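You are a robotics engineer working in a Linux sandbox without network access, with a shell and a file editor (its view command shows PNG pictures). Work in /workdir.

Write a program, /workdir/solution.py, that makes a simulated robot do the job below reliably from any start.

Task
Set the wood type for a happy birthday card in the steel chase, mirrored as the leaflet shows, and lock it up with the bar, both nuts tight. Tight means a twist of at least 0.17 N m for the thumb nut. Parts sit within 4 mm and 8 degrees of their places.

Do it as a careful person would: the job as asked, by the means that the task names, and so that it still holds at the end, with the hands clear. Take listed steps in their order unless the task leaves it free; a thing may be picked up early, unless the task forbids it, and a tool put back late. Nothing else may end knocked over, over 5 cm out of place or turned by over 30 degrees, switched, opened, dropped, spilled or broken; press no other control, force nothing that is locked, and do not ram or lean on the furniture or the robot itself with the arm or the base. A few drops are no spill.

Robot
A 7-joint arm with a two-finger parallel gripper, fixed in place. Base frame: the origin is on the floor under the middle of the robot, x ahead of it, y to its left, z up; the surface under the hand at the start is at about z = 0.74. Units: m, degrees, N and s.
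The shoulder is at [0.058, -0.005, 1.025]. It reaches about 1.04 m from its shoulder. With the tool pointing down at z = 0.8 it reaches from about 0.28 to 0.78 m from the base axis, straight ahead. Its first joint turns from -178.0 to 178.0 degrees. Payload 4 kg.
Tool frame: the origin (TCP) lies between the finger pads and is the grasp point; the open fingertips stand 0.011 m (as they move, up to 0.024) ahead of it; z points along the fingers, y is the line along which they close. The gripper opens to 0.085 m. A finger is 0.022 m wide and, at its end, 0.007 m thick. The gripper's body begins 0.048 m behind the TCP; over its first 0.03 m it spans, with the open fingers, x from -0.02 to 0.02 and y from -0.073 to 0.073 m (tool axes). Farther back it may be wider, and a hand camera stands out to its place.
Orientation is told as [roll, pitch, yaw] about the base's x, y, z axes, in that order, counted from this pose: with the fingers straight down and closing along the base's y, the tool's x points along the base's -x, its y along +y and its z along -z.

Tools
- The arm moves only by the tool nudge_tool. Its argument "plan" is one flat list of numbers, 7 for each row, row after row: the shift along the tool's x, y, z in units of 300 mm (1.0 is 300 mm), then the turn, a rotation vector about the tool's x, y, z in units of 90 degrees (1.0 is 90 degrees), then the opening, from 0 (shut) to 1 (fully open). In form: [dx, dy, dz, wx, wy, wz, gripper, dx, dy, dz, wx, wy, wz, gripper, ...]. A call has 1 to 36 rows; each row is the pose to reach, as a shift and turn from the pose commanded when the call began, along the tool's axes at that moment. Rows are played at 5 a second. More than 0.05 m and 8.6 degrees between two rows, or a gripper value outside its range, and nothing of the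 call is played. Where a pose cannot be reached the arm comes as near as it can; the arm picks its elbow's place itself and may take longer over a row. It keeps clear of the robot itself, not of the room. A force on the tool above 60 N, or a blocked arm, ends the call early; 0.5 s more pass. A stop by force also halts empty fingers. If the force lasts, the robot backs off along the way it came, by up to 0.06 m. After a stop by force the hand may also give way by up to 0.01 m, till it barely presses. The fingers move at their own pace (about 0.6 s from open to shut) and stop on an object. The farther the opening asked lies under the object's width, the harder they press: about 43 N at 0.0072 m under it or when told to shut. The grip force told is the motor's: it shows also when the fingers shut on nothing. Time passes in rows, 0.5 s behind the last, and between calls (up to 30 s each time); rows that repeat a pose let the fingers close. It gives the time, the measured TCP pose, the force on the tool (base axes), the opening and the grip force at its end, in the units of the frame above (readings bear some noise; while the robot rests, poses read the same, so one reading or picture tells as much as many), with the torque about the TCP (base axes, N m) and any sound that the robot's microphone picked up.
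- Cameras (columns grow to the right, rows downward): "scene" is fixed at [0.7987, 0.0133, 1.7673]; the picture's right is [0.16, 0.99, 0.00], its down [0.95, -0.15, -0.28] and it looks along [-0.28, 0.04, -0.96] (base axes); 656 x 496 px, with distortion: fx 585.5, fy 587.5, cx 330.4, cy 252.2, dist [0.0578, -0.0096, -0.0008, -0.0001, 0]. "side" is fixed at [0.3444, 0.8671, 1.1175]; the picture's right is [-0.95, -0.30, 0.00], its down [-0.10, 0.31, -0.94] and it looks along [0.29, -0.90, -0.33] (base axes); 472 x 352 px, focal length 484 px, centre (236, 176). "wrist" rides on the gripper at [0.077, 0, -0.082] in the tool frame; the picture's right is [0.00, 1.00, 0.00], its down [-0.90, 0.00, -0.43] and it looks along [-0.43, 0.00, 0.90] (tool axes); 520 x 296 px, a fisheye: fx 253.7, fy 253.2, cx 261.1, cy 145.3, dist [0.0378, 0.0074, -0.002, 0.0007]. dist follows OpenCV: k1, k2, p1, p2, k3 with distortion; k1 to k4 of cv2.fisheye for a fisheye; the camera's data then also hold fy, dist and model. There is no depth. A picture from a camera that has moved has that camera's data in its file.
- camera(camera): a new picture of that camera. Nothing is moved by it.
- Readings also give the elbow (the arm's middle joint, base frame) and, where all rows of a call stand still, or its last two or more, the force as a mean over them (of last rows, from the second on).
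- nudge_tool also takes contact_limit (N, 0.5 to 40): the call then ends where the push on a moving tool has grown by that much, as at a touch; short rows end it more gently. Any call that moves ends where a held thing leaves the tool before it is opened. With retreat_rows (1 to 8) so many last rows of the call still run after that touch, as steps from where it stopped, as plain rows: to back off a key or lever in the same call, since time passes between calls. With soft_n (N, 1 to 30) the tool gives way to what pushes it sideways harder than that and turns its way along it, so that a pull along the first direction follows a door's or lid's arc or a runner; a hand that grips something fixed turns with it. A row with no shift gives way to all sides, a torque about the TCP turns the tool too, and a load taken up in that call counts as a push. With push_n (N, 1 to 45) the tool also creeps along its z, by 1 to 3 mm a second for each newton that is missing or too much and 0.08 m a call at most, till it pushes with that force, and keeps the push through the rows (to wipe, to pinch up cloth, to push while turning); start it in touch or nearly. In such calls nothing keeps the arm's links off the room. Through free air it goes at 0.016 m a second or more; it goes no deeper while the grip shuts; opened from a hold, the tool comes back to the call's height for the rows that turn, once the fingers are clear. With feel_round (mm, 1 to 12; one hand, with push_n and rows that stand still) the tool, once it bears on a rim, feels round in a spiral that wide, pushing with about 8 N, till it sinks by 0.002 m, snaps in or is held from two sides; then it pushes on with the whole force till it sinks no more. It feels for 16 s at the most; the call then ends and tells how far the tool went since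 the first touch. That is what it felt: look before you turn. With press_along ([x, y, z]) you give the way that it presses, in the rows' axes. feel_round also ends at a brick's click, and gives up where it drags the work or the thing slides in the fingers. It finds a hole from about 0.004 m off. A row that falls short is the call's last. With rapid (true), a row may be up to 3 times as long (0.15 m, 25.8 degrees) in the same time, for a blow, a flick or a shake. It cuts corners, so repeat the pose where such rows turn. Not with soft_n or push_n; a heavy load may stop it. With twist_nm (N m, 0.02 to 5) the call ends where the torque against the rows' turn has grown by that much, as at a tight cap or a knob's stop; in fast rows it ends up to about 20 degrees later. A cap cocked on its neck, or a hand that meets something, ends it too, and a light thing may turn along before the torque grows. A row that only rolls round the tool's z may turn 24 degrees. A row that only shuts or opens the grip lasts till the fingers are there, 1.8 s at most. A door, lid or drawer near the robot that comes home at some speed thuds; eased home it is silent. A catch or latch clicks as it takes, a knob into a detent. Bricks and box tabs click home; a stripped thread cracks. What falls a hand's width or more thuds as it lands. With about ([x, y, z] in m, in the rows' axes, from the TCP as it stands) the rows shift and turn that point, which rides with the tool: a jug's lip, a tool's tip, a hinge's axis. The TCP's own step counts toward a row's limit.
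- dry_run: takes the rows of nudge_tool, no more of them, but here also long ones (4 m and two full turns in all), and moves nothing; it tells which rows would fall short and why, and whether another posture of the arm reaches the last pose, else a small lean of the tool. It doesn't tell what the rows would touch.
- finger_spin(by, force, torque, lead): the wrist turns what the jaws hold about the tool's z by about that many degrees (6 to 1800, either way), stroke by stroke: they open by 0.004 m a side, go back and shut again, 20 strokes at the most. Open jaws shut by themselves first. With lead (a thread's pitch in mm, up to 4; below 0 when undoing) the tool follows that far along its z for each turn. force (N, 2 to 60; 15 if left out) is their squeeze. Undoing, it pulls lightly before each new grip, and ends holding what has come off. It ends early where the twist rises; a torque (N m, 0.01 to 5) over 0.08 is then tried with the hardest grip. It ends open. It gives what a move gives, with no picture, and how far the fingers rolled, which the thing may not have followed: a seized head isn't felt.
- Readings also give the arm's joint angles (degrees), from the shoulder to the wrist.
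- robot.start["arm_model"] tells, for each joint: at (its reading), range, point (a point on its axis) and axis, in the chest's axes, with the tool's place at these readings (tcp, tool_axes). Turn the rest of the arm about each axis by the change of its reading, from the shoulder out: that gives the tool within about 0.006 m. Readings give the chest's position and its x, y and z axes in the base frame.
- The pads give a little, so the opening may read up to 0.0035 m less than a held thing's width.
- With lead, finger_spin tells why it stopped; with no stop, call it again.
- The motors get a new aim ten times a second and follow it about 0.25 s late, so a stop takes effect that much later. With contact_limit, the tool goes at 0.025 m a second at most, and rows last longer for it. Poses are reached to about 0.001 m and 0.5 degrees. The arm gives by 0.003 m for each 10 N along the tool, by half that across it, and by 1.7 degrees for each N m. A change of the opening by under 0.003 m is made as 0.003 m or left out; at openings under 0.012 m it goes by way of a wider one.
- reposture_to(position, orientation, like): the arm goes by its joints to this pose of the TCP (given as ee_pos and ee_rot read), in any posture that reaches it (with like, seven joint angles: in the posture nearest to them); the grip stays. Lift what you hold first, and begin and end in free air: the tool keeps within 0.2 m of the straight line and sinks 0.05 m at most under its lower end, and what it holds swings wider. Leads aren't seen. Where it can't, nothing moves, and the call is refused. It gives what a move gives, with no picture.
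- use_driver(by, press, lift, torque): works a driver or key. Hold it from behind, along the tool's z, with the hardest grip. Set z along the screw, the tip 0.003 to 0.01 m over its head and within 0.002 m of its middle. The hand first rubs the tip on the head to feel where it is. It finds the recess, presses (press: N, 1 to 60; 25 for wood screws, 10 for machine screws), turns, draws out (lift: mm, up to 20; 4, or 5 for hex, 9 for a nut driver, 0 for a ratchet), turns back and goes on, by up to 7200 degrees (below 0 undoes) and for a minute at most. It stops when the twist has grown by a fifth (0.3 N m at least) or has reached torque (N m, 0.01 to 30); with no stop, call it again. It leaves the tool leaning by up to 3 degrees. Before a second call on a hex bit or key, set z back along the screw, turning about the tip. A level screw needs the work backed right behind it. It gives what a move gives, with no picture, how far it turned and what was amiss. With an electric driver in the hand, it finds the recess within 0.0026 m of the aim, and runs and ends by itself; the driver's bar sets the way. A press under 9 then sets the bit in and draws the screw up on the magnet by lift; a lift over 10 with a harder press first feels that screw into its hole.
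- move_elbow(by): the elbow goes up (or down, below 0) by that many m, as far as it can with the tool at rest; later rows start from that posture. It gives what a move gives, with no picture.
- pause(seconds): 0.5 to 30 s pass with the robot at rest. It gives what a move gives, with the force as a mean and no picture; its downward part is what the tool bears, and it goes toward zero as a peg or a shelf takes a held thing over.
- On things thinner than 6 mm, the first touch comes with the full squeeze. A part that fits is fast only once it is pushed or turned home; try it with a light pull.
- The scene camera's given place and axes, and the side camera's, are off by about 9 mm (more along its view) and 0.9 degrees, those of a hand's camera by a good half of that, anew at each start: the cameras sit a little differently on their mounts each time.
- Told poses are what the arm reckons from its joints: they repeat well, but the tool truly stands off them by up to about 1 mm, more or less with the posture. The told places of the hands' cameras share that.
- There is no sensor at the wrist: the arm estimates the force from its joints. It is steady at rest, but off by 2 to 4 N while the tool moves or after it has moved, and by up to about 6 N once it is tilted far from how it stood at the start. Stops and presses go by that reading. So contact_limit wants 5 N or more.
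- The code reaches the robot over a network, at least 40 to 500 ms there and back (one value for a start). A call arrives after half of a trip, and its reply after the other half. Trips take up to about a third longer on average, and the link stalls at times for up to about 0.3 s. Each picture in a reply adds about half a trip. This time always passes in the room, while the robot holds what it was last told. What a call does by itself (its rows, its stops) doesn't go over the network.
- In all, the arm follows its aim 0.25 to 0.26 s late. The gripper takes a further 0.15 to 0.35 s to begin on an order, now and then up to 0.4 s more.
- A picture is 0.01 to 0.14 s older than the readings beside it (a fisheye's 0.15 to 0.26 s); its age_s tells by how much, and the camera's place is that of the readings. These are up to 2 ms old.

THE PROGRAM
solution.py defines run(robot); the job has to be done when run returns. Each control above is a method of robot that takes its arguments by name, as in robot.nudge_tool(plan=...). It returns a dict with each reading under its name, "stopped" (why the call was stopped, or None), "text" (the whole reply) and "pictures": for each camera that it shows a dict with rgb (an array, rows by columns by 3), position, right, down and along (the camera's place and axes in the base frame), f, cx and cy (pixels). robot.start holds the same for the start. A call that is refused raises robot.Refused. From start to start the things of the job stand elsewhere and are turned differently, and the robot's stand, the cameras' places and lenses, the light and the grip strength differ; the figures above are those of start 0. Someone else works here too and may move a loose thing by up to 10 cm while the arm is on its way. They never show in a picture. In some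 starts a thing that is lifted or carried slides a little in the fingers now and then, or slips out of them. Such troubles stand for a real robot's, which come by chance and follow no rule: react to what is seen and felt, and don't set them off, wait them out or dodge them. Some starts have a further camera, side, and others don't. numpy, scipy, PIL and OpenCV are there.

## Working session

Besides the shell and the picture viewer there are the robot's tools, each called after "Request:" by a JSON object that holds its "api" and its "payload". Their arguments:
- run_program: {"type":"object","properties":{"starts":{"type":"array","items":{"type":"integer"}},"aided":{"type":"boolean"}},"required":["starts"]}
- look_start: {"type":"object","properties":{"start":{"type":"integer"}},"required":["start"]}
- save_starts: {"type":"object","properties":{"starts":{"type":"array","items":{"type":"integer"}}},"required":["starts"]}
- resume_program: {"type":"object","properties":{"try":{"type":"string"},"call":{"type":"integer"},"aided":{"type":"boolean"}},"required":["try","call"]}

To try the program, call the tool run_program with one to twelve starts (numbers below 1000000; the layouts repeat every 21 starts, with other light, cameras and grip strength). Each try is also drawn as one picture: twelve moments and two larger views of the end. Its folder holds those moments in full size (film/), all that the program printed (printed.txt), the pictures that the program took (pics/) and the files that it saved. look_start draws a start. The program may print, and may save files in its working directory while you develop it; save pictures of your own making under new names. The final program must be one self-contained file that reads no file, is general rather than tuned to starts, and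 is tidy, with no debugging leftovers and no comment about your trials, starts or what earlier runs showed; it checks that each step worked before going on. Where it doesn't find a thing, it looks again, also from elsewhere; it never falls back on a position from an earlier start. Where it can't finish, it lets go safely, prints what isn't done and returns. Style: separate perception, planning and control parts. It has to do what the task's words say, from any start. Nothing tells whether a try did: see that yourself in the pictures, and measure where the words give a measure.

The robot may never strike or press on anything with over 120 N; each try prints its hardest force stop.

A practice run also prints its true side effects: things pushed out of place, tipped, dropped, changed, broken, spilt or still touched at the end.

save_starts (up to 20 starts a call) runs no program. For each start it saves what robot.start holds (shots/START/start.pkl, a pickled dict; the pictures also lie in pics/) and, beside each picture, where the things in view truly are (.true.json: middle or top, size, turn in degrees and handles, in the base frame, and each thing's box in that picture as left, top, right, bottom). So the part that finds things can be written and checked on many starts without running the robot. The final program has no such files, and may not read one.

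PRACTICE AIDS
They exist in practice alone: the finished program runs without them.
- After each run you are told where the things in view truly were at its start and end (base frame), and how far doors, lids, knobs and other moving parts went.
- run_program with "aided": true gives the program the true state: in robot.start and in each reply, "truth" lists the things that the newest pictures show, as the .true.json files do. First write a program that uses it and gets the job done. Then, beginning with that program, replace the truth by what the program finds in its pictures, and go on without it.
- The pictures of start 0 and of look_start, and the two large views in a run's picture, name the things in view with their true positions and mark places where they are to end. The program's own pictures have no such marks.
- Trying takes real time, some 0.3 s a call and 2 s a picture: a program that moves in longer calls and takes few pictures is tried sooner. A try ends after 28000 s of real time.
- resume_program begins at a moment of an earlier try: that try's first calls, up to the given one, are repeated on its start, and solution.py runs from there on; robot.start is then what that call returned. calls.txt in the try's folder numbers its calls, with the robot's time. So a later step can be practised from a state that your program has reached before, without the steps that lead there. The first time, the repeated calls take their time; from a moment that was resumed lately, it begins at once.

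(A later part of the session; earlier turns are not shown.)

```bash
cd /workdir && cat src/50_arm.py src/45_grasp.py
```

```text
# =============================================================================
# Control: the arm
# =============================================================================

class Trouble(Exception):
    """A step did not work out; the job goes on from a fresh look."""


class Lost(Trouble):
    """Things stand so unlike what was known that the whole table wants a fresh look."""


class Arm:
    """Moves the hand to poses in the base frame and takes pictures."""

    def __init__(self, robot):
        self.robot, self.camera = robot, Camera()
        self.asked = MAX_OPENING
        self.load = None
        self._read(robot.start)
        self.aim = self.pose

    def _read(self, reply):
        self.reply = reply
        self.pose = Pose(reply["ee_pos"], Rotation.from_euler("xyz", reply["ee_rot"], True).as_matrix() @ FINGERS_DOWN)
        self.opening, self.twist, self.joint = reply["opening"], reply["moment"][2], reply["joint angles"][6] * DEG

    def _play(self, path, **guards):
        """One call of rows. They count from the pose last commanded, which is kept track of as `aim`."""
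        rows = []
        for pose in path:
            step = self.aim.inv() @ pose
            rows += [*(step.p / 0.3), *(Rotation.from_matrix(step.R).as_rotvec() / (90 * DEG)), self.asked / MAX_OPENING]
        try:
            self._read(self.robot.nudge_tool(plan=[float(value) for value in rows], **guards))
        except self.robot.Refused as refusal:
            raise Trouble(str(refusal)) from refusal
        stopped = self.reply["stopped"] or ("out of reach" if "out of reach" in self.reply["text"] else None)
        miss = path[-1].step_to(self.pose)
        if stopped or np.linalg.norm(miss[:3]) > 5 * MM:
            self.aim = self.pose
        else:
            self.aim = path[-1] if guards else path[-1].moved(0.25 * miss)
        return stopped

    def move(self, *goals, pace=0.04, rest=0, **guards):
        """Goes through the poses, `pace` m a row. Returns why it was stopped, or None."""
        path = interpolate(self.aim, self.joint, goals, pace)
        path += path[-1:] * rest
        while path:
            count = 1
            while count < min(len(path), 36) and np.linalg.norm(self.aim.step_to(path[count])[3:]) < 170 * DEG:
                count += 1
            stopped, path = self._play(path[:count], **guards), path[count:]
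            if stopped:
                return stopped
        return None

    def roll(self, angle, step, sink=0.0):
        """Turns the hand about its fingers, clockwise as it looks, `step` a row, and advances it by `sink` meanwhile."""
        calls = int(abs(angle) / (160 * DEG)) + 1
        rows = int(abs(angle) / calls / step) + 1
        for _ in range(calls):
            stopped = self._play([self.aim @ Pose.flat((0, 0, t * sink), t * angle)
                                  for t in np.arange(1, rows + 1) / (rows * calls)])
            if stopped:
                raise Trouble(stopped)

    def rise(self, height):
        """Straight up, until neither the hand nor its load hangs below that height."""
        return self.move(raised(self.aim, self.opening, self.load, height), pace=0.015, rest=2)

    def straighten(self, goal):
        """Goes up, and then by the joints to a high pose, with the elbow over the line from shoulder to hand."""
        self.move(hand_pose([*self.pose.p[:2], max(self.pose.p[2], goal.p[2] + 0.02)], *yaw_and_lean(self.pose)))
        angles = Rotation.from_matrix(goal.R @ FINGERS_DOWN).as_euler("xyz", True)
        with contextlib.suppress(self.robot.Refused):
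            self._read(self.robot.reposture_to(position=goal.p.tolist(), orientation=angles.tolist(),
                                               like=[float(bearing(goal.p) / DEG), 10, 0, 100, 0, 60, 0]))
            self.aim = self.pose

    def wrist_has_flipped(self):
        """Whether the wrist bends the other way than planned, as it may after the hand was laid far over."""
        return self.reply["joint angles"][5] < 0 and wrist_angles(self.pose)[1] > 15 * DEG

    def lift_elbow(self):
        """The elbow sinks to one side as the hand turns; this brings it back up, away from the leaflet."""
        line = unit(self.pose.apply(WRIST) - SHOULDER)
        bend = np.cross(line, np.cross(self.reply["elbow"] - SHOULDER, line))
        highest = np.linalg.norm(bend) * np.hypot(*line[:2])
        if bend[2] < 0.88 * highest:
            with contextlib.suppress(self.robot.Refused):
                self._read(self.robot.move_elbow(by=float(highest - bend[2])))

    def grip(self, opening):
        self.asked = float(np.clip(opening, 0, MAX_OPENING))
        self._play([self.aim] * 3)

    def grips(self, width):
        return -4.5 * MM < self.opening - width < 2.5 * MM

    def look(self):
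        riders = [Thing(Shape("hand", fill=finger_boxes(self.opening) + PALM_BOXES), self.pose)]
        picture = self.robot.camera(camera="wrist")["pictures"]["wrist"]
        return View(picture, self.pose, self.camera, riders)


# =============================================================================
# Planning: the forme, and how each part gets to its place in it
# =============================================================================

ROWS = (("*YPPAH*", 1), ("YADHTRIB", -1))
SPARE_TYPE = ("E", "L")
ROW_GAP = 8.0


@dataclass(eq=False)
class Slot:
    """A place in the chase. Type is set from one wall on; `row` tells on which side of the spacer."""
    name: str
    shape: Shape
    pose: Pose
    let_go: float = 0.0
    row: int = 0
    first: bool = False


def forme():
    """All places in the order of the leaflet's steps, in the chase's frame."""
    def at(x, y, z=0.0):
        return Pose(np.array([x, y, PLATE_TOP + z]) * MM)

    slots = [Slot("the spacer", SPACER, at(0, PIN_Y))]
    for letters, row in ROWS:
        edge = -WALL_X
        for i, letter in enumerate(letters):
            block = BLOCKS[letter]
            place = at(edge + block.width / 2, PIN_Y + row * (9 + block.LENGTH / 2))
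            slots.append(Slot(f"{letter} in the {'top' if row > 0 else 'bottom'} row", block, place, 4 * MM, row, i == 0))
            edge += block.width
    slots.append(Slot("the bar", BAR, at(0, STUD_Y)))
    return slots + [Slot(f"the {side} nut", NUT, at(x, STUD_Y, 7), 6 * MM)
                    for side, x in (("left", -STUD_X), ("right", STUD_X))]


def alike(shape):
    """The turns about its own z after which a part does just as well."""
    count = 12 if shape is NUT else 2 if getattr(shape, "reversible", True) else 1
    return [Pose.flat((0, 0, 0), k * 2 * np.pi / count) for k in range(count)]


def is_in_place(thing, slot, chase):
    """Whether a part sits in that place. A nut may still stand high on its stud, and type a little aside:
    the next block and the bar push it home, and a full forme leaves it no room to be off."""
    seen = slot.pose.inv() @ chase.pose.inv() @ thing.pose
    x, y, z = seen.p / MM
    twist = min(abs(wrap(seen.yaw - other.yaw)) for other in alike(slot.shape)) / DEG
    if thing.shape is not slot.shape or thing.side != 0:
        return False
    if slot.shape is NUT:
        return np.hypot(x, y) < 2.8 and -2.5 < z < 9 and seen.tilt < 8 * DEG
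    if slot.row:
        return -3 < x < ROW_GAP - 1 and abs(y) < 4.5 and abs(z) < 2.2 and twist < 10 and seen.tilt < 6 * DEG
    return np.hypot(x, y) < 2.8 and abs(z) < 2.2 and max(twist, seen.tilt / DEG) < 2


@dataclass(eq=False)
class Grasp:
    """Where the hand is in the part's frame, and the part's width between the pads."""
    hand: Pose
    width: float
    cost: float = 0.0

    @property
    def open(self):
        return self.width + 7 * MM


def handle_of(part):
    """The box by which a part is held, and how many mm the fingertips may reach down it, best first."""
    shape = part.shape
    if shape is NUT:
        return box(12, 2 if part.side else 12, (0, 10)) * MM, (5.2, 4.2, 3)
    if shape is BAR:
        return shape.boxes[1], (11, 9, 7, 5)
    return (shape.low, shape.high) if part.side else shape.boxes[0], (10, 8) if shape is SPACER else (7.5, 6, 10, 3.8)


def grasps_of(part):
    """For each way to turn the hand to a part, the grasps that differ in depth and in place along the pads."""
    (low, high), depths = handle_of(part)
    half, up = (high - low) / 2, part.shape.rests[part.side].R[2].round() * np.sign(np.cos(part.slant))
    farther = {SPACER: (20,), BAR: (8.5, 10.5)}.get(part.shape, ())
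    slides = [0] + [sign * slide for slide in (2, 4, 6.5, *farther) for sign in (1, -1)]
    if part.shape is NUT and part.side == 0:
        closings = [(turn(k * 15 * DEG * UP)[:, 0], 2 * half[0]) for k in range(24)]
    else:
        closings = [(sign * axis, 2 * size) for axis, size in zip(np.eye(3), half) for sign in (1, -1)
                    if axis @ up == 0 and size < 0.03]
    closings.sort(key=lambda closing: round(abs(part.pose.R[2] @ closing[0]), 1))
    for pitch in (0, 7, -7, 14, -14, 22, -22, 30, -30, 40, -40, 50, -50, 60, -60):
        for y, width in closings:
            z = -turn(pitch * DEG * y) @ up
            x = np.cross(y, z)
            to_face = (half / np.maximum(abs(z), 1e-6)).min()
            yield sorted((Grasp(Pose((low + high) / 2 + (depth * MM - to_face - fingertip(width)) * z + slide * MM * x,
                                     np.c_[x, y, z]), width, abs(slide) + 3 * rank)
                          for rank, depth in enumerate(depths) for slide in slides), key=lambda grasp: grasp.cost)


def hover(hand, opening, load, bench):
    """Where the hand waits and looks before it goes down to that pose."""
    return raised(hand.shifted(0.03 * UP), opening, load, bench.table + CARRY_HEIGHT)


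def can_reach(pose, grasp, bench):
    hand = pose @ grasp.hand
    return (-hand.R[2, 2] > np.cos(64 * DEG) and reachable(hand) and reachable(hand.shifted(0.05 * UP))
            and (hand.tilt < 25 * DEG or is_over_work(hand, bench)))


def grasp_room(part, grasp, others, bench):
    """The room that the hand has about a part: open, shut, and on its way from above."""
    hand, everything = part.pose @ grasp.hand, [part, *others]
    trials = [(hand, grasp.open, everything), (hand, grasp.width, others), (hand.shifted(0.012 * UP), grasp.open, everything)]
    least = np.inf
    for pose, opening, things in trials:
        least = min(least, clearance(pose, opening, things, bench.table))
        if least < -3 * MM:
            break
    return least


def awkwardness(hand, bench):
    """Least where the wrist has turn to spare and, for a part that goes into the chase, the camera is over that."""
    return (abs(wrist_angles(hand)[2]) > 125 * DEG,
            bench.over_chase(hand.p) * np.linalg.norm((hand.apply(CAMERA_IN_HAND.p) - bench.chase.pose.p)[:2]))


def plan_move(part, goals, bench, accept=lambda goal: True):
    """A grasp that serves both where the part is and at one of the goals, as (grasp, goal); None if none does."""
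    others, refused = [thing for thing in bench.things if thing is not part], []
    for wanted in (0.3 * MM, -0.5 * MM):
        for family in grasps_of(part):
            if not can_reach(part.pose, family[0], bench):
                continue
            within = [goal for goal in goals if goal not in refused and can_reach(goal, family[0], bench)
                      and clearance(goal @ family[0].hand, family[0].open, [], bench.table) > -8 * MM]
            within.sort(key=lambda goal: awkwardness(goal @ family[0].hand, bench))
            takes = (grasp for grasp in family if within and grasp_room(part, grasp, others, bench) > wanted)
            for grasp, goal in ((grasp, goal) for grasp in takes for goal in within):
                if goal not in refused and grasp_room(Thing(part.shape, goal), grasp, others, bench) > wanted:
                    if accept(goal):
                        return grasp, goal
                    refused.append(goal)
    return None


def plan_setting(part, slot, bench):
    """The move that takes an upright part straight to its place. A nut that leans would sit askew in the fingers."""
    if part.side or part.shape is NUT and part.slant > 5 * DEG:
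        return None
    place = (bench.chase.pose @ slot.pose).shifted(slot.let_go * UP)
    return plan_move(part, [place @ other for other in alike(part.shape)], bench)


def plan_resting(part, side, bench, accept=lambda goal: True):
    """A move that leaves a part on that side at a free spot."""
    return plan_move(part, free_poses(part, side, bench), bench, accept)


def plan_staging(part, slot, bench):
    """A move to a free spot that brings a part nearer to its slot: a quarter turn toward upright, or a new heading."""
    onward = part.shape.by_way_of.get(part.side, 0)

    def leads_on(goal):
        before, part.pose = part.pose, goal
        try:
            return bool(plan_resting(part, onward, bench) if part.side else plan_setting(part, slot, bench))
        finally:
            part.pose = before

    return part.side and plan_resting(part, onward, bench) or plan_resting(part, part.side, bench, leads_on)


def free_poses(part, side, bench, spots=6, headings=8):
    """Poses in which a part has room to rest on that side at a free spot, the roomiest spot first."""
    poses = [Pose.flat(spot, bearing(spot) + k * 2 * np.pi / headings) @ part.shape.rests[side]
             for spot in free_spots(part, bench, spots) for k in range(headings)]
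    return [pose for pose in poses if has_room(Thing(part.shape, pose), part, bench)]


def plan_parking(part, grasp, bench):
    """Where a part that is held can be put down: at a free spot, upright if it can be, or else where it came from."""
    goals = (pose for side in range(len(part.shape.rests)) for pose in free_poses(part, side, bench))
    return next((goal for goal in goals if serves(grasp, Thing(part.shape, goal), bench, 0)), part.pose)


def swing_about(place, height):
    """The hand's quarter turn, from laid far over to leaning back, about the middle of a nut that high over a place."""
    pivot = np.array([-7.5 * MM, 0, fingertip(NUT_WIDTH) - 2 * MM])
    hands = [hand_pose((0, 0, 0), place.yaw, pitch * DEG * place.R[:, 1]) for pitch in range(60, -31, -15)]
    return [hand.shifted(place.p + height * UP - hand.apply(pivot)) for hand in hands]


def plan_turning_over(nut, grasp, bench):
    """A free place for that swing, and the pose in which the nut that is held can be put down there; None if none."""
    for place in free_poses(nut, 0, bench, spots=15, headings=24):
        hands = swing_about(place, 6 * MM)[:1] + swing_about(place, 13 * MM) + swing_about(place, 0.05)
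        if all(reachable(hand) and is_over_work(hand, bench) and clearance(hand, grasp.open, bench.things, bench.table) > 0
               for hand in hands):
            for goal in (place @ other for other in alike(NUT)):
                if serves(grasp, Thing(NUT, goal), bench, -MM):
                    return place, goal
    return None


def serves(grasp, part, bench, wanted):
    """Whether the hand can bring a part to where it is given, holding it so."""
    return can_reach(part.pose, grasp, bench) and grasp_room(part, grasp, bench.things, bench) > wanted


def in_the_way(slot, things, bench):
    """Those of the things that take up the room which a part needs on its way into the slot."""
    place = bench.chase.pose @ slot.pose
    path = [Thing(slot.shape, place @ Pose([x * MM, 0, z * MM])) for x, z in [(0, 0), (ROW_GAP * abs(slot.row), 12), (0, 25)]]
    return [thing for thing in things
            if min(step.distance(thing.pose.apply(thing.shape.points)).min() for step in path) < 0]


def neighbours(thing, things, bench):
    """Those of the things that may hem it in, nearest first. The spare type is left alone."""
    close = near(thing, things, 0.17 if bench.in_chase(thing) else 0.02)
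    return sorted((other for other in close if other.shape.name not in SPARE_TYPE
                   and bench.in_chase(other) == bench.in_chase(thing)),
                  key=lambda other: np.linalg.norm(other.middle - thing.middle))


def has_room(thing, instead_of, bench):
    points = thing.pose.apply(thing.shape.points)
    others = [other for other in bench.things if other is not instead_of]
    return room(points + 4 * MM * UP, 3 * MM, others, bench.table) > 0


def free_spots(part, bench, count):
    """Places on the mat or in the trays with most room about them, within easy reach."""
    places = np.vstack([bench.mat, *(tray.pose.apply(Patch((0, 0), 0.06, 0.015).at(5 * MM).reshape(-1, 3))
                                     for tray in bench.all(TRAY))])
    free = np.min([thing.distance(places) if thing.shape is not TRAY else
                   box_distance(thing.pose.local(places), TRAY.boxes[1:]) for thing in bench.things if thing is not part], 0)
    worth = np.minimum(free, part.shape.radius + 0.05) - 0.3 * abs(np.linalg.norm(places[:, :2], axis=1) - 0.55)
    worth -= 0.03 * np.linalg.norm(places - bench.chase.pose.p, axis=1)
    spots = []
    for i in np.argsort(-worth):
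        if len(spots) < count and free[i] > 0.025 and all(np.linalg.norm(places[i] - spot) > 0.08 for spot in spots):
            spots.append(places[i])
    return spots
```

```bash
cd /workdir && cat tmp/dev.py tmp/trace.py tmp/harness.py tmp/x_d3.py tmp/x_cap.py; ls runs | tail -30; df -h /workdir | tail -1
```

```text
import glob,pickle,sys,time
for f in sorted(glob.glob('/workdir/src/*.py')): exec(compile(open(f).read(),f,'exec'))
np.set_printoptions(precision=2,suppress=True,linewidth=200)
def handof(r): return Pose(r['ee_pos'],Rotation.from_euler('xyz',r['ee_rot'],degrees=True).as_matrix()@FINGERS_DOWN)
def mkview(r,m,cam):
    h=handof(m); return View(r['pictures']['wrist'],h,cam,[Thing(Shape('hand',fill=finger_boxes(m['opening'])+PALM_BOXES),h)])
def drawv(v,things,S=2,scene=()):
    im=cv2.resize(v.rgb[:,:,::-1].astype(np.uint8),None,fx=S,fy=S,interpolation=cv2.INTER_CUBIC)
    for t in things:
        P=t.edges_toward(v.eye.p)[0]; P=P[v.shows(P,[x for x in scene if x is not t])]
        for u in v.project(P): cv2.circle(im,tuple(np.round(((u+0.5)*S-0.5)*16).astype(int)),12,(255,255,0),-1,cv2.LINE_AA,4)
    return im
def mont(ims,n,name='/workdir/tmp/a.png'):
    ims=list(ims); ims+=[ims[0]*0]*(-len(ims)%n); cv2.imwrite(name,np.vstack([np.hstack(ims[i:i+n]) for i in range(0,len(ims),n)]))
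def parfit(make,par,pose,views,spans=(6,4,3,2,1.5),free=(0,1,5)):
    par=np.array(par,float)
    for span in spans:
        th=Thing(make(*par),pose); rows=[]
        D=[]
        for k in range(len(par)):
            s2=make(*(par+1e-3*np.eye(len(par))[k]))
            from scipy.spatial import cKDTree
            d,i=cKDTree(s2.points).query(th.shape.points); D.append(np.where(d[:,None]<1e-5,(s2.points[i]-th.shape.points)/1e-3,0)@pose.R.T)
        for v in views:
            seen=v.shows(pose.apply(th.shape.points),[th])
            p,o,g,c=match_edges(th,v,[],span)
            rows.append((np.c_[np.c_[g,np.cross(p-pose.p,g)][:,free],np.array([(d[seen]*g).sum(1) for d in D]).T],o,c))
        n=len(free)+len(par); st=robust_solve(*map(np.concatenate,zip(*rows)),np.diag([1.]*len(free)+[0.05]*len(par)),np.zeros(n),max(.35,span/5))
        s6=np.zeros(6); s6[list(free)]=st[:len(free)]; pose=pose.moved(s6); par=par+st[len(free):]
    th=Thing(make(*par),pose); print(par,pose.p*1e3,round(pose.yaw/DEG,2),round(support(th,views,[]),2)); return th
def tri(obs,x0=(0.6,0,0.8)):
    from scipy.optimize import least_squares
    r=least_squares(lambda X:np.concatenate([v.project(X)-u for v,u in obs]),x0); return r.x*1e3,r.fun
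def onz(v,u,z):
    from scipy.optimize import least_squares
    return least_squares(lambda X:v.project(np.r_[X,z])-u,v.eye.p[:2]+0.01).x*1e3
def loadlog(d):
    log=pickle.load(open(f'/workdir/runs/{d}/log.pkl','rb'))
    return log
def unpack(r):
    r=dict(r); r['pictures']={k:dict(v,rgb=cv2.imdecode(v['rgb'],1)) for k,v in r.get('pictures',{}).items()}; return r
def logviews(log,cam):
    V=[];m=None
    for i,(name,kw,r) in enumerate(log):
        if name=='camera': v=mkview(unpack(r),m,cam); v.truth=r.get('truth',[]); v.call=i; V.append(v)
        elif 'ee_pos' in r: m=r
    return V
class EndOfLog(BaseException): pass
class Replay:
    class Refused(Exception): pass
    def __init__(s,log,upto=10**9): s.log=log; s.i=0; s.start=unpack(log[0][2]); s.upto=upto; s.warned=False
    def __getattr__(s,name):
        def call(**kw):
            s.i+=1
            if s.i>=min(len(s.log),s.upto): raise EndOfLog
            n,k,r=s.log[s.i]
            if n!=name: print('diverged at',s.i,n,name); raise EndOfLog
            if 'refused' in r: raise s.Refused(r['refused'])
            return unpack(r)
        return call
def truthname(t): return {'daisy':'*','chase':'chase'}.get(t['name'].split()[0] if 'daisy' in t['name'] else t['name'].split()[-1], t['name'].split()[1].upper())
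def compare(things,V):
    T={(t['name'],tuple(t['centre'])):t for v in V for t in v.truth}.values(); out=[];used=set()
    for t in T:
        if 'chase' in t['name']: continue
        c=[x for x in things if isinstance(x.shape,Block) and np.linalg.norm(x.middle-t['centre'])<0.008]
        if not c: out.append('MISS '+truthname(t)); continue
        x=c[0]; used.add(id(x)); e=(x.middle-t['centre'])/MM; dy=wrap(x.pose.yaw-t['yaw']*DEG)/DEG
        if x.shape.reversible or t['tilt']: dy=(dy+90)%180-90
        if x.shape.name!=truthname(t) or abs(e).max()>1.3 or abs(dy)>1.5: out.append('%s~%s %s %.1f'%(truthname(t),x.shape.name,e.round(1),dy))
    return out,[x.shape.name for x in things if isinstance(x.shape,Block) and id(x) not in used]
SH={s.name:s for s in [*BLOCKS.values(),CHASE,TRAY,BOARD,BAR,SPACER,NUT,LEAFLET]}
def state(s):
    th,p,R,g,tb=pickle.load(open(f'/workdir/tmp/state{s}.pkl','rb')); cam=Camera(); cam.mount=Pose(p,R); cam.gain=g; b=Bench(); b.table=tb
    b.things=[Thing(SH[n],Pose(p,R)) for n,p,R in th]; return cam,b,logviews(loadlog(f'011_start{s}'),cam)
def crop(v,X,things=(),half=32,S=4):
    u=v.project(np.array(X,float)); im=drawv(v,things,S); im=cv2.copyMakeBorder(im,*[400]*4,cv2.BORDER_CONSTANT); c=np.clip((u*S+400).astype(int),200,[im.shape[1]-200,im.shape[0]-200])
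    return im[c[1]-half*S:c[1]+half*S,c[0]-half*S:c[0]+half*S]
def bestviews(V,X,n):
    X=np.array(X,float); return sorted([v for v in V if v.shows(X[None])[0]],key=lambda v:np.linalg.norm(v.eye.p-X))[:n]
def resume(d,call):
    s=pickle.load(open(f'/workdir/runs/{d}/states.pkl','rb'))[call]; cam=Camera(); cam.mount=Pose(*s['mount']); cam.gain=s['gain']; b=Bench(); b.table=s['table']; b.mat=s['mat']
    b.things=[Thing(SH[n],Pose(p,R)) for n,p,R in s['things']]; return cam,b,logviews(loadlog(d),cam)


TRACE=open('trace.txt','w')
def say(*a): print(*a,file=TRACE,flush=True)
def r1(v): return ' '.join('%.1f'%x for x in np.ravel(v))
def stp(a,b): return r1(a.step_to(b)/np.repeat([MM,DEG],3))
def wrapm(cls,name,after):
    f=getattr(cls,name)
    def g(self,*a,**k):
        r=f(self,*a,**k); after(self,r,*a,**k); return r
    setattr(cls,name,g)
CUR={}
def ncall(arm): return arm.robot.__dict__.get('i',len(arm.robot.log)-1)+globals().get('CALL0',0)
_fill=Job.fill
def fill(self,slot,*a,**k):
    CUR['job']=self; CUR['slot']=slot; say('== #%d t%.0f'%(ncall(self.arm),self.arm.reply['time_s']),slot.name)
    save_state(self)
    try: return _fill(self,slot,*a,**k)
    except Trouble as e: say('  !! TROUBLE #%d'%ncall(self.arm),e); print('#%d'%ncall(self.arm),slot.name,'trouble:',str(e)[:60]); raise
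Job.fill=fill
def inslot(pose):
    j=CUR['job']; s=CUR['slot'].pose.inv()@j.bench.chase.pose.inv()@pose
    if abs(s.yaw)>np.pi/2: s=s@Pose.flat((0,0,0),np.pi)
    return stp(Pose(),s)
def _mv(self,r,*g,**k):
    if r or ('contact_limit' in k and self.load and 'job' in CUR and CUR['job'].bench.in_chase(Thing(self.load.shape,self.pose@self.load.pose)) and self.pose.p[2]<0.80): say('   #%d'%ncall(self),'move',('STOP '+r[:45]) if r else '', 'at',inslot(self.pose@self.load.pose) if self.load and 'job' in CUR else r1(self.pose.p*1e3),'F',r1(np.array(self.reply['wrist_force'])@CUR['job'].bench.chase.pose.R) if 'job' in CUR else '')
wrapm(Arm,'move',_mv)
def _pk(self,r,part,grasp):
    say('   #%d'%ncall(self.arm),'picked at',r1(part.middle*1e3),'side',part.side,'slant %.0f'%(part.slant/DEG),'w %.1f open %.1f'%(grasp.width*1e3,self.arm.opening*1e3),'grasp',r1(grasp.hand.p*1e3),'tilt %.0f'%(grasp.hand.tilt/DEG),'j',r1(self.arm.reply['joint angles']))
wrapm(Setter,'pick',_pk)
_fih=find_in_hand
def find_in_hand(load,view):
    t=_fih(load,view); say('   in hand:',(stp(load.pose,t.pose),'%.2f'%support(Thing(t.shape,view.hand@t.pose),[view],[])) if t else None); return t
_conf=Bench.confirm
def confirm(self,t,views):
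    p=t.pose; r=_conf(self,t,views)
    if 'job' in CUR and (not r or not CUR.get('review')): say('   confirm',t.shape.name,r,'%.2f'%evidence(t,views_of(t,views),self.things),'moved',stp(p,t.pose),('slot '+inslot(t.pose)) if self.in_chase(t) else '')
    return r
Bench.confirm=confirm
_fc=Bench.follow_chase
def follow_chase(self,views):
    p=self.chase.pose; r=_fc(self,views); say('   chase',r,'%.2f'%support(self.chase,views,self.things),stp(p,self.chase.pose)); return r
Bench.follow_chase=follow_chase
wrapm(Scout,'get_bearings',lambda s,r:say('known',' '.join(t.shape.name for t in s.bench.things),'| missing',[k.name for k in s.missing()],'table %.1f'%(s.bench.table*1e3)))

STATES={}
def save_state(j):
    b,a=j.bench,j.arm
    STATES[ncall(a)]=dict(things=[(t.shape.name,t.pose.p,t.pose.R) for t in b.things],table=b.table,mat=b.mat,mount=(a.camera.mount.p,a.camera.mount.R),gain=a.camera.gain,aim=(a.aim.p,a.aim.R),asked=a.asked)
def load_state(self):
    import base64
    s=pickle.loads(base64.b64decode(RESUME)); b,a=self.bench,self.arm
    SH={x.name:x for x in [*BLOCKS.values(),CHASE,TRAY,BOARD,BAR,SPACER,NUT,LEAFLET]}
    b.things=[Thing(SH[n],Pose(p,R)) for n,p,R in s['things']]; b.table=s['table']; b.mat=s['mat']; a.camera.mount=Pose(*s['mount']); a.camera.gain=s['gain']; a.aim=Pose(*s['aim']); a.asked=s['asked']
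    Scout.get_bearings=_gb
_gb=Scout.get_bearings
if 'RESUME' in globals(): Scout.get_bearings=load_state

_rv=Bench.review
def review(self,*a):
    CUR['review']=1; before=list(self.things); _rv(self,*a); CUR['review']=0
    if len(before)>len(self.things): say('   review dropped',[t.shape.name for t in before if t not in self.things])
Bench.review=review
_ad=Bench._adopt
def adopt(b,found,*a,**k):
    n=len(b.things); d=_ad(b,found,*a,**k); r=b.things[n:]
    if r and 'job' in CUR or any(t.side for t in r) or any(b.is_free(t) for t in d): say('   adopt',[(t.shape.name,t.side,'%.0f'%(t.slant/DEG),r1(t.middle*1e3)) for t in r][:3],['%.2f'%e for e,_ in ranked(found)][:6],'doubt',[t.shape.name for t in d if b.is_free(t)])
    return d
Bench._adopt=adopt
wrapm(Bench,'suspects',lambda b,r,sh,*a:r and say('   suspects',sh.name,[(t.side,r1(t.middle*1e3)) for t in r]))
wrapm(Bench,'reread',lambda b,r,t,v:r or say('   reread ->',t.shape.name))
wrapm(Bench,'gauge',lambda b,r,nut,seat,v:say('   #%d gauge'%ncall(CUR['job'].arm),r,r1(seat.local(nut.pose.p)/MM),'%.2f'%support(nut,[v],[])))
_ft=Setter.feel_for_twist
def feel(self,*a):
    n=len(self.arm.robot.log); r=_ft(self,*a); L=self.arm.robot.log[n:]
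    say('   twist felt',r[0],'turned %.0f'%(r[1]/DEG),'drops',' '.join('%.2f'%(p[2]['moment'][2]-x[2]['moment'][2]) for p,x in zip(L,L[1:]) if x[1]['plan'][-1]>0),'grip',L[0][2]['gripper_force']); return r
Setter.feel_for_twist=feel
_rec=Job.recover
def recover(self,afresh):
    say('  recover #%d'%ncall(self.arm),'afresh' if afresh else '')
    try: _rec(self,afresh)
    except Trouble as e: say('  !! TROUBLE in recovery #%d'%ncall(self.arm),e); print('#%d recovery trouble:'%ncall(self.arm),str(e)[:60]); raise
    say('   missing',[k.name for k in self.scout.missing()])
Job.recover=recover
wrapm(Setter,'shift',lambda s,r,part,g,goal:print('#%d staged'%ncall(s.arm),part.shape.name))

#wrapm(Arm,'feel_way_down',lambda a,r:say('   #%d felt way down'%ncall(a),inslot(a.pose@a.load.pose),a.reply['text'][-200:].replace('\n',' | ')))
_pr=Bench.identify
def identify(self,sus,shapes,views):
    n=len(self.things); _pr(self,sus,shapes,views); r=self.things[n:]; say('   examined',sus.shape.name,r1(sus.middle*1e3),len(views),'->',[(t.shape.name,t.side) for t in r]); return r
Bench.identify=identify

_le=Arm.lift_elbow
def le(self):
    r,p=self.reply,self.pose; _le(self)
    if r is not self.reply: say('   elbow',r1(np.array(r['elbow'])*1e3),'->',r1(np.array(self.reply['elbow'])*1e3),stp(p,self.pose),self.reply['text'].split('\n')[-1][:90])
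Arm.lift_elbow=le

def tb(cls,name):
    f=getattr(cls,name)
    def g(*a,**k):
        try: return f(*a,**k)
        except Trouble: raise
        except Exception:
            import traceback; say(traceback.format_exc()); print('BUG',traceback.format_exc()[-300:]); raise
    setattr(cls,name,g)
tb(Job,'fill'); tb(Job,'recover'); tb(Scout,'inspect')


import pickle, traceback, time
class Recorder:
    def __init__(s, robot): s.r=robot; s.start=robot.start; s.Refused=robot.Refused; s.log=[('start',{},s.pack(robot.start))]
    def pack(s, r):
        r=dict(r); r['pictures']={k:dict(v,rgb=cv2.imencode('.png',v['rgb'])[1]) for k,v in r.get('pictures',{}).items() if k=='wrist'}; return r
    def __getattr__(s, name):
        def call(**kw):
            if len(s.log)>globals().get('MAXCALLS',1700): print('CALL CAP'); raise SystemExit
            try: r=getattr(s.r,name)(**kw)
            except s.Refused as e: s.log.append((name,kw,{'refused':str(e)})); raise
            s.log.append((name,kw,s.pack(r))); return r
        return call
_run=run
def run(robot):
    global REC
    REC=rec=Recorder(robot)
    try: _run(rec)
    except SystemExit: pass
    except Exception: print(traceback.format_exc()[-700:])
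    finally: pickle.dump(rec.log,open('log.pkl','wb')); pickle.dump(STATES,open('states.pkl','wb'))

_travel=Scout.travel
DROPPED=Counter()
def travel(self,goal,rest=2):
    arm=self.arm
    if arm.load and arm.opening>0.006:
        global RNG
        if 'RNG' not in globals(): RNG=np.random.default_rng(int(abs(arm.robot.start['ee_pos'][1]*1e4+arm.robot.start['pictures']['wrist']['f']*100)))
        slot=CUR['slot']
        if DROPPED[slot]<(1 if slot.row else 2) and RNG.random()<(0.25 if slot.row else 0.6):
            legs=route(arm.aim,arm.joint,goal,max(arm.opening,arm.asked),arm.load,self.bench)
            path=interpolate(arm.aim,arm.joint,legs or [goal],0.04)
            if len(path)>3:
                DROPPED[slot]+=1
                k=int(RNG.uniform(0,len(path)-2)); path=path[:k+4]
                if len(path)>20: arm.move(*path[:-15]); k-=len(path)-15; path=path[-15:]
                rows=[]
                for i,pose in enumerate(path):
                    st=arm.aim.inv()@pose
                    rows+=[*(st.p/0.3),*(Rotation.from_matrix(st.R).as_rotvec()/(90*DEG)),0 if i<k else (arm.opening+0.01)/MAX_OPENING]
                arm._read(arm.robot.nudge_tool(plan=[float(x) for x in rows])); arm.aim=arm.pose
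                arm.grip(arm.opening+0.012); arm.grip(0)
                say('   DROP',inslot(arm.pose@arm.load.pose))
                raise Trouble('test drop')
    return _travel(self,goal,rest)
Scout.travel=travel
MAXCALLS=2200
MAXCALLS=1400
030_start46
030_start48
031_start45
032_start45
033_start51
033_start53
033_start60
033_start61
034_start43
034_start44
034_start46
034_start49
034_start52
034_start55
035_start44
035_start45
035_start52
035_start55
036_start101
036_start102
036_start103
036_start84
036_start85
036_start87
036_start93
036_start94
036_start95
036_start96
036_start97
036_start99
/dev/vda        252G   12G   70G  15% /
```

```bash
cd /workdir && cat src/20_view.py src/30_find.py
```

```text
# =============================================================================
# Perception: the hand's camera
# =============================================================================

class Camera:
    """What all pictures share: how the camera truly sits on its mount, and its colour balance."""

    def __init__(self):
        self.mount = Pose()
        self.gain = np.ones(3, np.float32)


class View:
    """One picture of the hand's fisheye camera, with the things that ride on the hand."""

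    def __init__(self, picture, hand, camera, riders=()):
        self.camera, self.riders, self.hand = camera, list(riders), hand
        self.rgb = picture["rgb"].astype(np.float32)
        self.focal = np.array([picture["f"], picture["fy"]])
        self.centre = np.array([picture["cx"], picture["cy"]])
        self.bend = np.r_[picture["dist"][::-1], 1]
        u, _, vt = np.linalg.svd(np.stack([picture[axis] for axis in ("right", "down", "along")], 1))
        self.told = Pose(hand.p + u @ vt @ CAMERA_IN_HAND.R.T @ CAMERA_IN_HAND.p, u @ vt)

    @property
    def eye(self):
        return self.told @ self.camera.mount

    def project(self, points):
        q = self.eye.local(points)
        off_axis = np.hypot(q[..., 0], q[..., 1]) + 1e-12
        angle = np.minimum(np.arctan2(off_axis, q[..., 2]), 1.6)
        return q[..., :2] * (angle * np.polyval(self.bend, angle ** 2) / off_axis)[..., None] * self.focal + self.centre

    def sample(self, pixels):
        """Balanced colours at an array of pixel places."""
        grid = pixels.reshape(len(pixels), -1, 2).astype(np.float32)
        colours = cv2.remap(self.rgb, grid, None, cv2.INTER_CUBIC, borderMode=cv2.BORDER_REPLICATE)
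        return colours.reshape(*pixels.shape[:-1], 3) * self.camera.gain

    def shows(self, points, things=()):
        """Which points are in the picture, and hidden neither by the hand nor by the things."""
        pixels = self.project(points)
        seen = np.all((pixels > 4) & (pixels < np.array(self.rgb.shape[1::-1]) - 5), 1)
        for thing in [*self.riders, *things]:
            seen[seen] = ~thing.hides(points[seen], self.eye.p)
        return seen

    def find_edges(self, points, tangents, span):
        """The strongest edge within `span` pixels across each edge point: normal, offset, contrast."""
        pixels = self.project(points)
        along = unit(self.project(points + 0.1 * MM * tangents) - pixels)
        across = along[:, ::-1] * [-1, 1]
        steps = np.arange(-span - 1, span + 1.01, 0.5)
        strips = self.sample(pixels[:, None, None] + np.array([-1, 0, 1])[:, None, None] * along[:, None, None]
                             + steps[:, None] * across[:, None, None])
        slope = np.linalg.norm((strips[:, :, 2:] - strips[:, :, :-2]).mean(1), axis=2)
        skew = np.linalg.norm(strips[:, 2, 2:-2] - strips[:, 0, 2:-2], axis=2) / 2
        before, here, after, steps = slope[:, :-2], slope[:, 1:-1], slope[:, 2:], steps[2:-2]
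        contrast = np.where((here >= before) & (here >= after), np.maximum(here - skew, 0), 0)
        best = np.arange(len(points)), np.argmax(np.sqrt(contrast) * (1 - 0.5 * (steps / span) ** 2), 1)
        curve = np.minimum(before[best] - 2 * here[best] + after[best], -1e-6)
        return across, steps[best[1]] + np.clip((before[best] - after[best]) / (4 * curve), -0.5, 0.5), contrast[best]


# =============================================================================
# Perception: fitting a shape's edges to pictures
# =============================================================================

def near(thing, things, margin=0.03):
    return [other for other in things if other is not thing
            and np.linalg.norm(other.middle - thing.middle) < other.shape.radius + thing.shape.radius + margin]


def match_edges(thing, view, scene, span):
    """For the thing's visible edge points: where they are, the offset of the picture's edge in pixels,
    how that offset changes as the point moves, and how clear the edge is (0 to 1)."""
    points, tangents = thing.edges_toward(view.eye.p)
    seen = view.shows(points, scene)
    points, tangents = points[seen], tangents[seen]
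    if not len(points):
        return points, np.zeros(0), points, np.zeros(0)
    across, offset, contrast = view.find_edges(points, tangents, span)
    pixels = view.project(points + np.r_[np.zeros((1, 3)), 0.1 * MM * np.eye(3)][:, None])
    gradient = ((pixels[1:] - pixels[0]) * across).sum(2).T / (0.1 * MM)
    return points, offset, gradient, contrast ** 2 / (contrast ** 2 + 10 ** 2)


def robust_solve(J, offset, weight, stiffness, drift, scale):
    """The step that best explains the offsets, outliers aside, against a spring back along `drift`."""
    step = np.zeros(J.shape[1])
    for width in scale * np.array([4, 3, 2, 1.5, 1, 1, 1]):
        w = weight / (1 + ((offset - J @ step) / width) ** 2) / 0.7 ** 2
        step = np.linalg.solve((J.T * w) @ J + stiffness, (J.T * w) @ offset - stiffness @ drift)
    return step


def fit(thing, views, scene, spread, spans=(5, 3, 2, 1.5), axes=np.eye(3), camera=None):
    """The thing moved so that its edges lie on those in the pictures.

    `spread` tells how far it may be from where it is given: shifts (mm) and turns (degrees) along `axes`.
    Each picture may be off by a little. With `camera`, its seat on the mount is fitted too.
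    """
    scene, start = near(thing, scene), thing.pose
    frame, units = np.kron(np.eye(2), axes), np.repeat([MM, DEG], 3)
    stiffness = np.eye(12 + 3 * len(views)) / (0.15 * MM) ** 2
    stiffness[:6, :6] = frame @ np.diag((units * spread) ** -2) @ frame.T
    stiffness[6:12, 6:12] = np.diag((units * np.repeat([5, 1], 3)) ** -2)
    for span in spans:
        rows = []
        for i, view in enumerate(views):
            points, offset, gradient, clarity = match_edges(thing, view, scene, span)
            J = np.zeros((len(points), len(stiffness)))
            J[:, :6] = np.c_[gradient, np.cross(points - thing.pose.p, gradient)]
            J[:, 12 + 3 * i:15 + 3 * i] = gradient
            if camera:
                J[:, 6:12] = -np.c_[gradient @ view.told.R, np.cross(points - view.eye.p, gradient) @ view.told.R]
            rows.append((J, offset, clarity))
        drift = np.r_[start.step_to(thing.pose), np.zeros(len(stiffness) - 6)]
        step = robust_solve(*map(np.concatenate, zip(*rows)), stiffness, drift, max(0.35, span / 5))
        thing = Thing(thing.shape, thing.pose.moved(step[:6]))
        if camera:
            camera.mount = camera.mount.moved(step[6:12])
    return thing


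def support(thing, views, scene, own=False):
    """The share of the thing's visible edges that the pictures bear out; low if little of it is in sight.
    With `own`, edges do not count where the scene has one of its own in the same place of the picture."""
    scene, hits = near(thing, scene), []
    for view in views:
        points, offset, gradient, clarity = match_edges(thing, view, scene, 2)
        counted = ~is_borrowed(points, gradient, view, scene) if own and scene else ...
        hits += list((clarity * np.exp(-(offset / 1.2) ** 4))[counted])
    return np.sum(hits) / max(len(hits), 0.1 * len(thing.shape.points))


def is_borrowed(points, gradients, view, scene):
    """Which edge points are seen along an edge of the scene."""
    known, tangents = np.hstack([other.edges_toward(view.eye.p) for other in scene])
    sights, known_sights = unit(points - view.eye.p), unit(known - view.eye.p)
    close = sights @ known_sights.T > np.cos(0.04)
    seen = close.any(0)
    seen[seen] = view.shows(known[seen], scene)
    normals = unit(np.cross(known_sights[seen], tangents[seen])).T
    return np.any(close[:, seen] & (abs(sights @ normals) < 0.013) & (abs(unit(gradients) @ normals) > 0.94), 1)


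# =============================================================================
# Perception: searching pictures for things
# =============================================================================

TABLE_COLOUR = np.array([180, 110, 62], np.float32)


def balance(views):
    """The colour gains that give the table top its usual colour."""
    colours = np.vstack([view.rgb[:170:3, ::3].reshape(-1, 3) for view in views]).astype(np.float32)
    brown = (colours[:, 0] > 1.25 * colours[:, 1]) & (colours[:, 0] > 40)
    return TABLE_COLOUR / np.median(colours[brown], 0)


def ramp(x, zero, one):
    return np.clip((x - zero) / (one - zero), 0, 1)


def warmth(colours):
    return (colours[..., 0] - colours[..., 2]) / (colours[..., 0] + 20)


def tint_of(colours, name):
    """How much each colour is that of a material, 0 to 1."""
    r, g, b = np.moveaxis(colours, -1, 0)
    warm, yellow = warmth(colours), (2 * g - r - b) / (r + g + 20)
    if name == "grey":
        return ramp(warm, 0.36, 0.24) * ramp(abs(yellow - 0.02), 0.14, 0.08)
    if name == "paper":
        return tint_of(colours, "grey") * ramp(g, 100, 140)
    if name == "wood":
        return ramp(warm, 0.1, 0.25) * ramp(yellow, -0.05, -0.01)
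    if name == "golden":
        return ramp(warm, 0.5, 0.62) * ramp(yellow, -0.03, 0.02)
    if name == "brass":
        return np.maximum(tint_of(colours, "golden"), ramp(g, 190, 230))
    if name == "red":
        return ramp(yellow, -0.13, -0.2)
    return ramp(warm, 0.3, 0.15) * ramp(yellow, 0.12, 0.2)


def edge_directions(colours):
    """For each pixel a complex number: its angle is twice that of the edge's normal, its size 0 to 1."""
    dy, dx = np.gradient(colours, axis=(0, 1))
    edges = ((dx + 1j * dy) ** 2).sum(2)
    return edges / (abs(edges) + 12 ** 2)


class Patch:
    """A grid over a part of the table; its columns run along x, its rows along y."""

    def __init__(self, centre, half, cell):
        counts = np.ceil(np.broadcast_to(half, 2) / cell)
        self.cell = cell
        self.places = np.stack(np.meshgrid(*(c + cell * np.arange(-n, n + 1) for c, n in zip(centre, counts))), -1)

    def at(self, level):
        return np.dstack([self.places, np.full(self.places.shape[:2], level)])

    def rectify(self, view, level, scene):
        """The picture laid on this level, and a weight: 0 out of sight, most where seen from straight above."""
        points = self.at(level)
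        coarse = points[::3, ::3]
        seen = view.shows(coarse.reshape(-1, 3), scene).reshape(coarse.shape[:2])
        seen = ndimage.minimum_filter(seen, 3).repeat(3, 0).repeat(3, 1)[:points.shape[0], :points.shape[1]]
        return view.sample(view.project(points)), seen * unit(view.eye.p - points)[..., 2] ** 8

    def merge(self, views, level, scene, features):
        """The weighted mean, over all views, of maps made from their colours."""
        total, weights = 0, 1e-3
        for view in views:
            colours, weight = self.rectify(view, level, scene)
            total, weights = total + features(colours) * weight[..., None], weights + weight
        return (total / weights[..., None]).astype(np.float32)

    def outlines(self, views, level, tint, scene):
        """Maps of the edges' directions (cosine and sine of twice their angle) and of a tint."""
        def features(colours):
            edges = edge_directions(colours)
            return np.dstack([edges.real, edges.imag, tint_of(colours, tint)])

        return cv2.GaussianBlur(self.merge(views, level, scene, features), None, 0.7)

    def peaks(self, score, count, apart):
        """Indices of the highest cells that lie that far apart."""
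        tops = np.argwhere(score >= ndimage.maximum_filter(score, int(2 * apart / self.cell) | 1))
        return [tuple(top) for top in tops[np.argsort(-score[tuple(tops.T)])[:count]]]


def correlate(image, kernel):
    half = len(kernel) // 2
    return cv2.matchTemplate(cv2.copyMakeBorder(image, *[half] * 4, cv2.BORDER_CONSTANT), kernel, cv2.TM_CCORR)


@functools.lru_cache(2000)
def stencil(shape, side, yaw, cell):
    """What a shape that rests on that side looks like on the maps of Patch.outlines."""
    thing = Thing(shape, Pose.flat((0, 0, 0), yaw) @ shape.rests[side])
    points, tangents = thing.pose.apply(shape.points), shape.tangents @ thing.pose.R.T
    level = (abs(points[:, 2] - shape.levels[side]) < 9 * MM) & (abs(tangents[:, 2]) < 0.5)
    points, tangents = points[level], tangents[level]
    grid = Patch((0, 0), np.linalg.norm(points[:, :2], axis=1).max() + 6 * cell, cell).at(4 * MM)
    kernel = np.zeros(grid.shape, np.float32)
    columns, rows = np.round(points[:, :2] / cell).astype(int).T + len(kernel) // 2
    direction = -(tangents[:, 0] + 1j * tangents[:, 1]) ** 2
    np.add.at(kernel, (rows, columns), np.c_[direction.real, direction.imag, 0 * rows] / len(points))
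    inside = (thing.distance(grid.reshape(-1, 3)) < 0).reshape(grid.shape[:2])
    around = ndimage.binary_dilation(inside, iterations=5) & ~ndimage.binary_dilation(inside)
    kernel[..., 2] = 0.5 * (inside / inside.sum() - around / around.sum())
    return kernel


def scan_outline(shape, side, floor, views, patch, scene, count):
    """Likely places, as (score, thing), of a shape that rests on that side and that floor."""
    maps = patch.outlines(views, floor + shape.levels[side], shape.tint, scene)
    yaws = np.arange(0, 2 * np.pi / (2 if side else shape.symmetry), 2 * patch.cell / shape.radius)
    score, yaw = best_of((correlate(maps, stencil(shape, side, yaw, patch.cell)), yaw) for yaw in yaws)
    return [(score[top], Thing(shape, Pose.flat([*patch.places[top], floor], yaw[top]) @ shape.rests[side]))
            for top in patch.peaks(score, count, shape.radius / 3)]


ATTITUDES = [turn([0, 0, yaw * DEG]) @ turn([0, pitch * DEG, 0]) @ turn([roll * DEG, 0, 0])
             for yaw in range(0, 360, 15) for pitch in range(0, 91, 15)
             for roll in np.linspace(-90, 90, 2 * round(6 * np.cos(pitch * DEG)) or 1, endpoint=False)]


def scan_attitudes(shape, places, views, count):
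    """The likeliest poses of a small box or disc that has its middle at one of the places, turned any way."""
    centre, scores = places.mean(0), np.zeros((len(ATTITUDES), len(places)), np.float32)
    things = [Thing(shape, Pose(centre - R @ shape.middle, R)) for R in ATTITUDES]
    for view in views:
        sight = view.eye.p - centre
        across = unit(np.cross(view.eye.R[:, 1], sight))
        screen = Pose(centre, np.c_[across, np.cross(unit(sight), across), unit(sight)])
        edges = edge_directions(view.sample(view.project(screen.apply(Patch((0, 0), 0.0695, MM).at(0)))))
        windows = sliding_window_view(ndimage.gaussian_filter(edges, 1.8)[::2, ::2], (41, 41))
        q = screen.local(places)
        shifts = np.clip(np.round(q[:, 1::-1] / (1 - q[:, 2:] / np.linalg.norm(sight)) / (2 * MM)) + 20, 0, 40)
        for score, thing in zip(scores, things):
            points, tangents = thing.edges_toward(view.eye.p)
            columns, rows = np.round(screen.local(points)[:, :2] / (2 * MM)).astype(int).T + 15
            directions = -(tangents @ screen.R[:, :2] @ [1, -1j]) ** 2
            match = np.tensordot(directions / abs(directions).sum(), windows[rows, columns], 1).real
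            score += match[tuple(shifts.astype(int).T)]
    return [Thing(shape, things[i].pose.shifted(places[scores[i].argmax()] - centre))
            for i in np.argsort(-scores.max(1))[:count]]


def best_of(scored):
    """Cell by cell, the highest of several maps, and the label that came with it."""
    best, labels = -np.inf, 0
    for score, label in scored:
        best, labels = np.maximum(best, score), np.where(score > best, label, labels)
    return best, labels


def find_leaflet(views, table):
    """The leaflet, placed so that the pictures show most paper on its face and least just around it."""
    scales, middle = np.array([0.5, 0.85, 0.97, 1.03, 1.15]), LEAFLET.points.mean(0)
    probes = middle + scales[:, None, None] * (LEAFLET.points[::6] - middle)
    papers = [cv2.blur(tint_of(view.rgb * view.camera.gain, "paper"), (5, 5)) - 0.4 for view in views]

    def pose_at(x, y, yaw):
        return Pose.flat((x, y, table), yaw) @ LEAFLET.rests[0]

    def best_near(starts, step, reach):
        offsets = np.array(list(itertools.product(range(-reach, reach + 1), repeat=3))) * [step, step, step * 8]
        places = (starts[:, None] + offsets).reshape(-1, 3)
        poses = [pose_at(*place) for place in places]
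        points, scores = np.array([pose.apply(probes) for pose in poses]), 0
        for view, paper in zip(views, papers):
            grid = view.project(points).reshape(len(places), -1, 2).astype(np.float32)
            rings = cv2.remap(paper, grid, None, cv2.INTER_LINEAR).reshape(points.shape[:3]).sum(2)
            scores += (rings @ np.sign(1 - scales)) * [pose.local(view.eye.p)[2] > 0 for pose in poses]
        return places[np.argsort(-scores)[:12]]

    places = best_near(best_near(best_near(np.array([[0.65, 0, 0]]), 0.04, 10), 0.012, 2), 0.004, 2)
    leaflet = Thing(LEAFLET, pose_at(*places[0]))
    return fit(leaflet, views_of(leaflet, views), [], (10, 10, 1, 0.5, 0.5, 3), (12, 8, 5, 3, 2))


def bareness(colours):
    """High on bare wood and on the mat, and low on the inked faces, also where they shine."""
    r, g, b = np.moveaxis(colours, -1, 0)
    return 1.3 * r - b + 2.5 * np.maximum(g - r, 0)


@functools.lru_cache(2000)
def glyph_pattern(block, yaw, cell):
    """The block's top as a window, and in it bare wood against ink, with mean 0 and length 1."""
    half, fine = int(0.024 / cell), 5
    size = (2 * half + 1) * fine

    def painted(outlines):
        corners = [(outline @ turn(-yaw * UP)[:2, :2] * MM / cell * fine + (size - 1) / 2) * 16 for outline in outlines]
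        image = cv2.fillPoly(np.zeros((size, size), np.float32), [c.round().astype(np.int32) for c in corners], 1, shift=4)
        return cv2.resize(image, (2 * half + 1,) * 2, interpolation=cv2.INTER_AREA)

    x, y = block.width / 2 + 0.7, block.LENGTH / 2 + 0.7
    window = (painted([mirrored((x, y), (x, -y))]) > 0.5).astype(np.float32)
    ink = cv2.GaussianBlur(painted(block.outlines), None, 0.8 * MM / cell)
    pattern = window * (ink[window > 0].mean() - ink)
    return window, pattern / np.linalg.norm(pattern)


def scan_glyphs(level, views, patch, scene):
    """For each place where an inked face may lie at that level, the likeliest few blocks."""
    maps = patch.merge(views, level, scene, lambda colours: bareness(colours)[..., None] - 150)[..., 0]

    @functools.lru_cache(40)
    def contrast(width, step):
        window, _ = glyph_pattern(next(b for b in BLOCKS.values() if b.width == width), step * 10 * DEG, patch.cell)
        variance = correlate(maps ** 2, window) - correlate(maps, window) ** 2 / window.sum()
        return np.sqrt(np.maximum(variance, 0) + 12 ** 2 * window.sum())

    found = [(block, *best_of((correlate(maps, glyph_pattern(block, step * 10 * DEG, patch.cell)[1])
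                               / contrast(block.width, step % 18), step * 10 * DEG)
                              for step in range(18 if block.reversible else 36))) for block in BLOCKS.values()]
    score = np.max([scores for _, scores, _ in found], 0)
    places = []
    for row, column in patch.peaks(score, 60, 0.008):
        if score[row, column] < 0.42:
            break
        around = np.s_[max(row - 5, 0):row + 6, max(column - 5, 0):column + 6]
        guesses = []
        for block, scores, yaws in sorted(found, key=lambda entry: -entry[1][around].max())[:4]:
            top = np.unravel_index(scores[around].argmax(), scores[around].shape)
            guesses.append(Thing(block, Pose.flat([*patch.places[around][top], level - Block.RELIEF * MM], yaws[around][top])))
        places.append(guesses + [Thing(daisy.shape, daisy.pose @ Pose.flat((0, 0, 0), petals * 45 * DEG))
                                 for daisy in guesses if daisy.shape.name == "*" for petals in (1, 2, 3)])
    return places


def face_points(block):
    window, _ = glyph_pattern(block.shape, 0.0, MM)
    return block.pose.apply(Patch((0, 0), (len(window) // 2 - 0.5) * MM, MM).at(Block.RELIEF * MM)[window > 0])


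def likeness(thing, views, scene):
    """How well the pictures show the block's inked face where it should be; None if they do not see it."""
    window, pattern = glyph_pattern(thing.shape, 0.0, MM)
    face = face_points(thing)
    scores, weights = [], []
    for view in views:
        facing = unit(view.eye.p - thing.middle) @ thing.pose.R[:, 2]
        seen = view.shows(face, near(thing, scene))
        if facing > 0.3 and seen.mean() > 0.75:
            colours, expected = view.sample(view.project(face[seen])), pattern[window > 0][seen]
            expected = (expected - expected.mean()) / expected.std()
            # Ink differs from wood in one way in plain light, in another in shadow, and in a third in glare.
            cues = bareness(colours) / 8, 25 * warmth(colours), np.minimum(colours @ [-1, 2, -1], 30) / 4
            scores.append(max(np.mean(expected * cue) / np.hypot(cue.std(), 1) for cue in cues))
            weights.append(cues[0].std() * (facing / np.linalg.norm(view.eye.p - thing.middle)) ** 3)
    return np.average(scores, weights=weights) if scores else None
```

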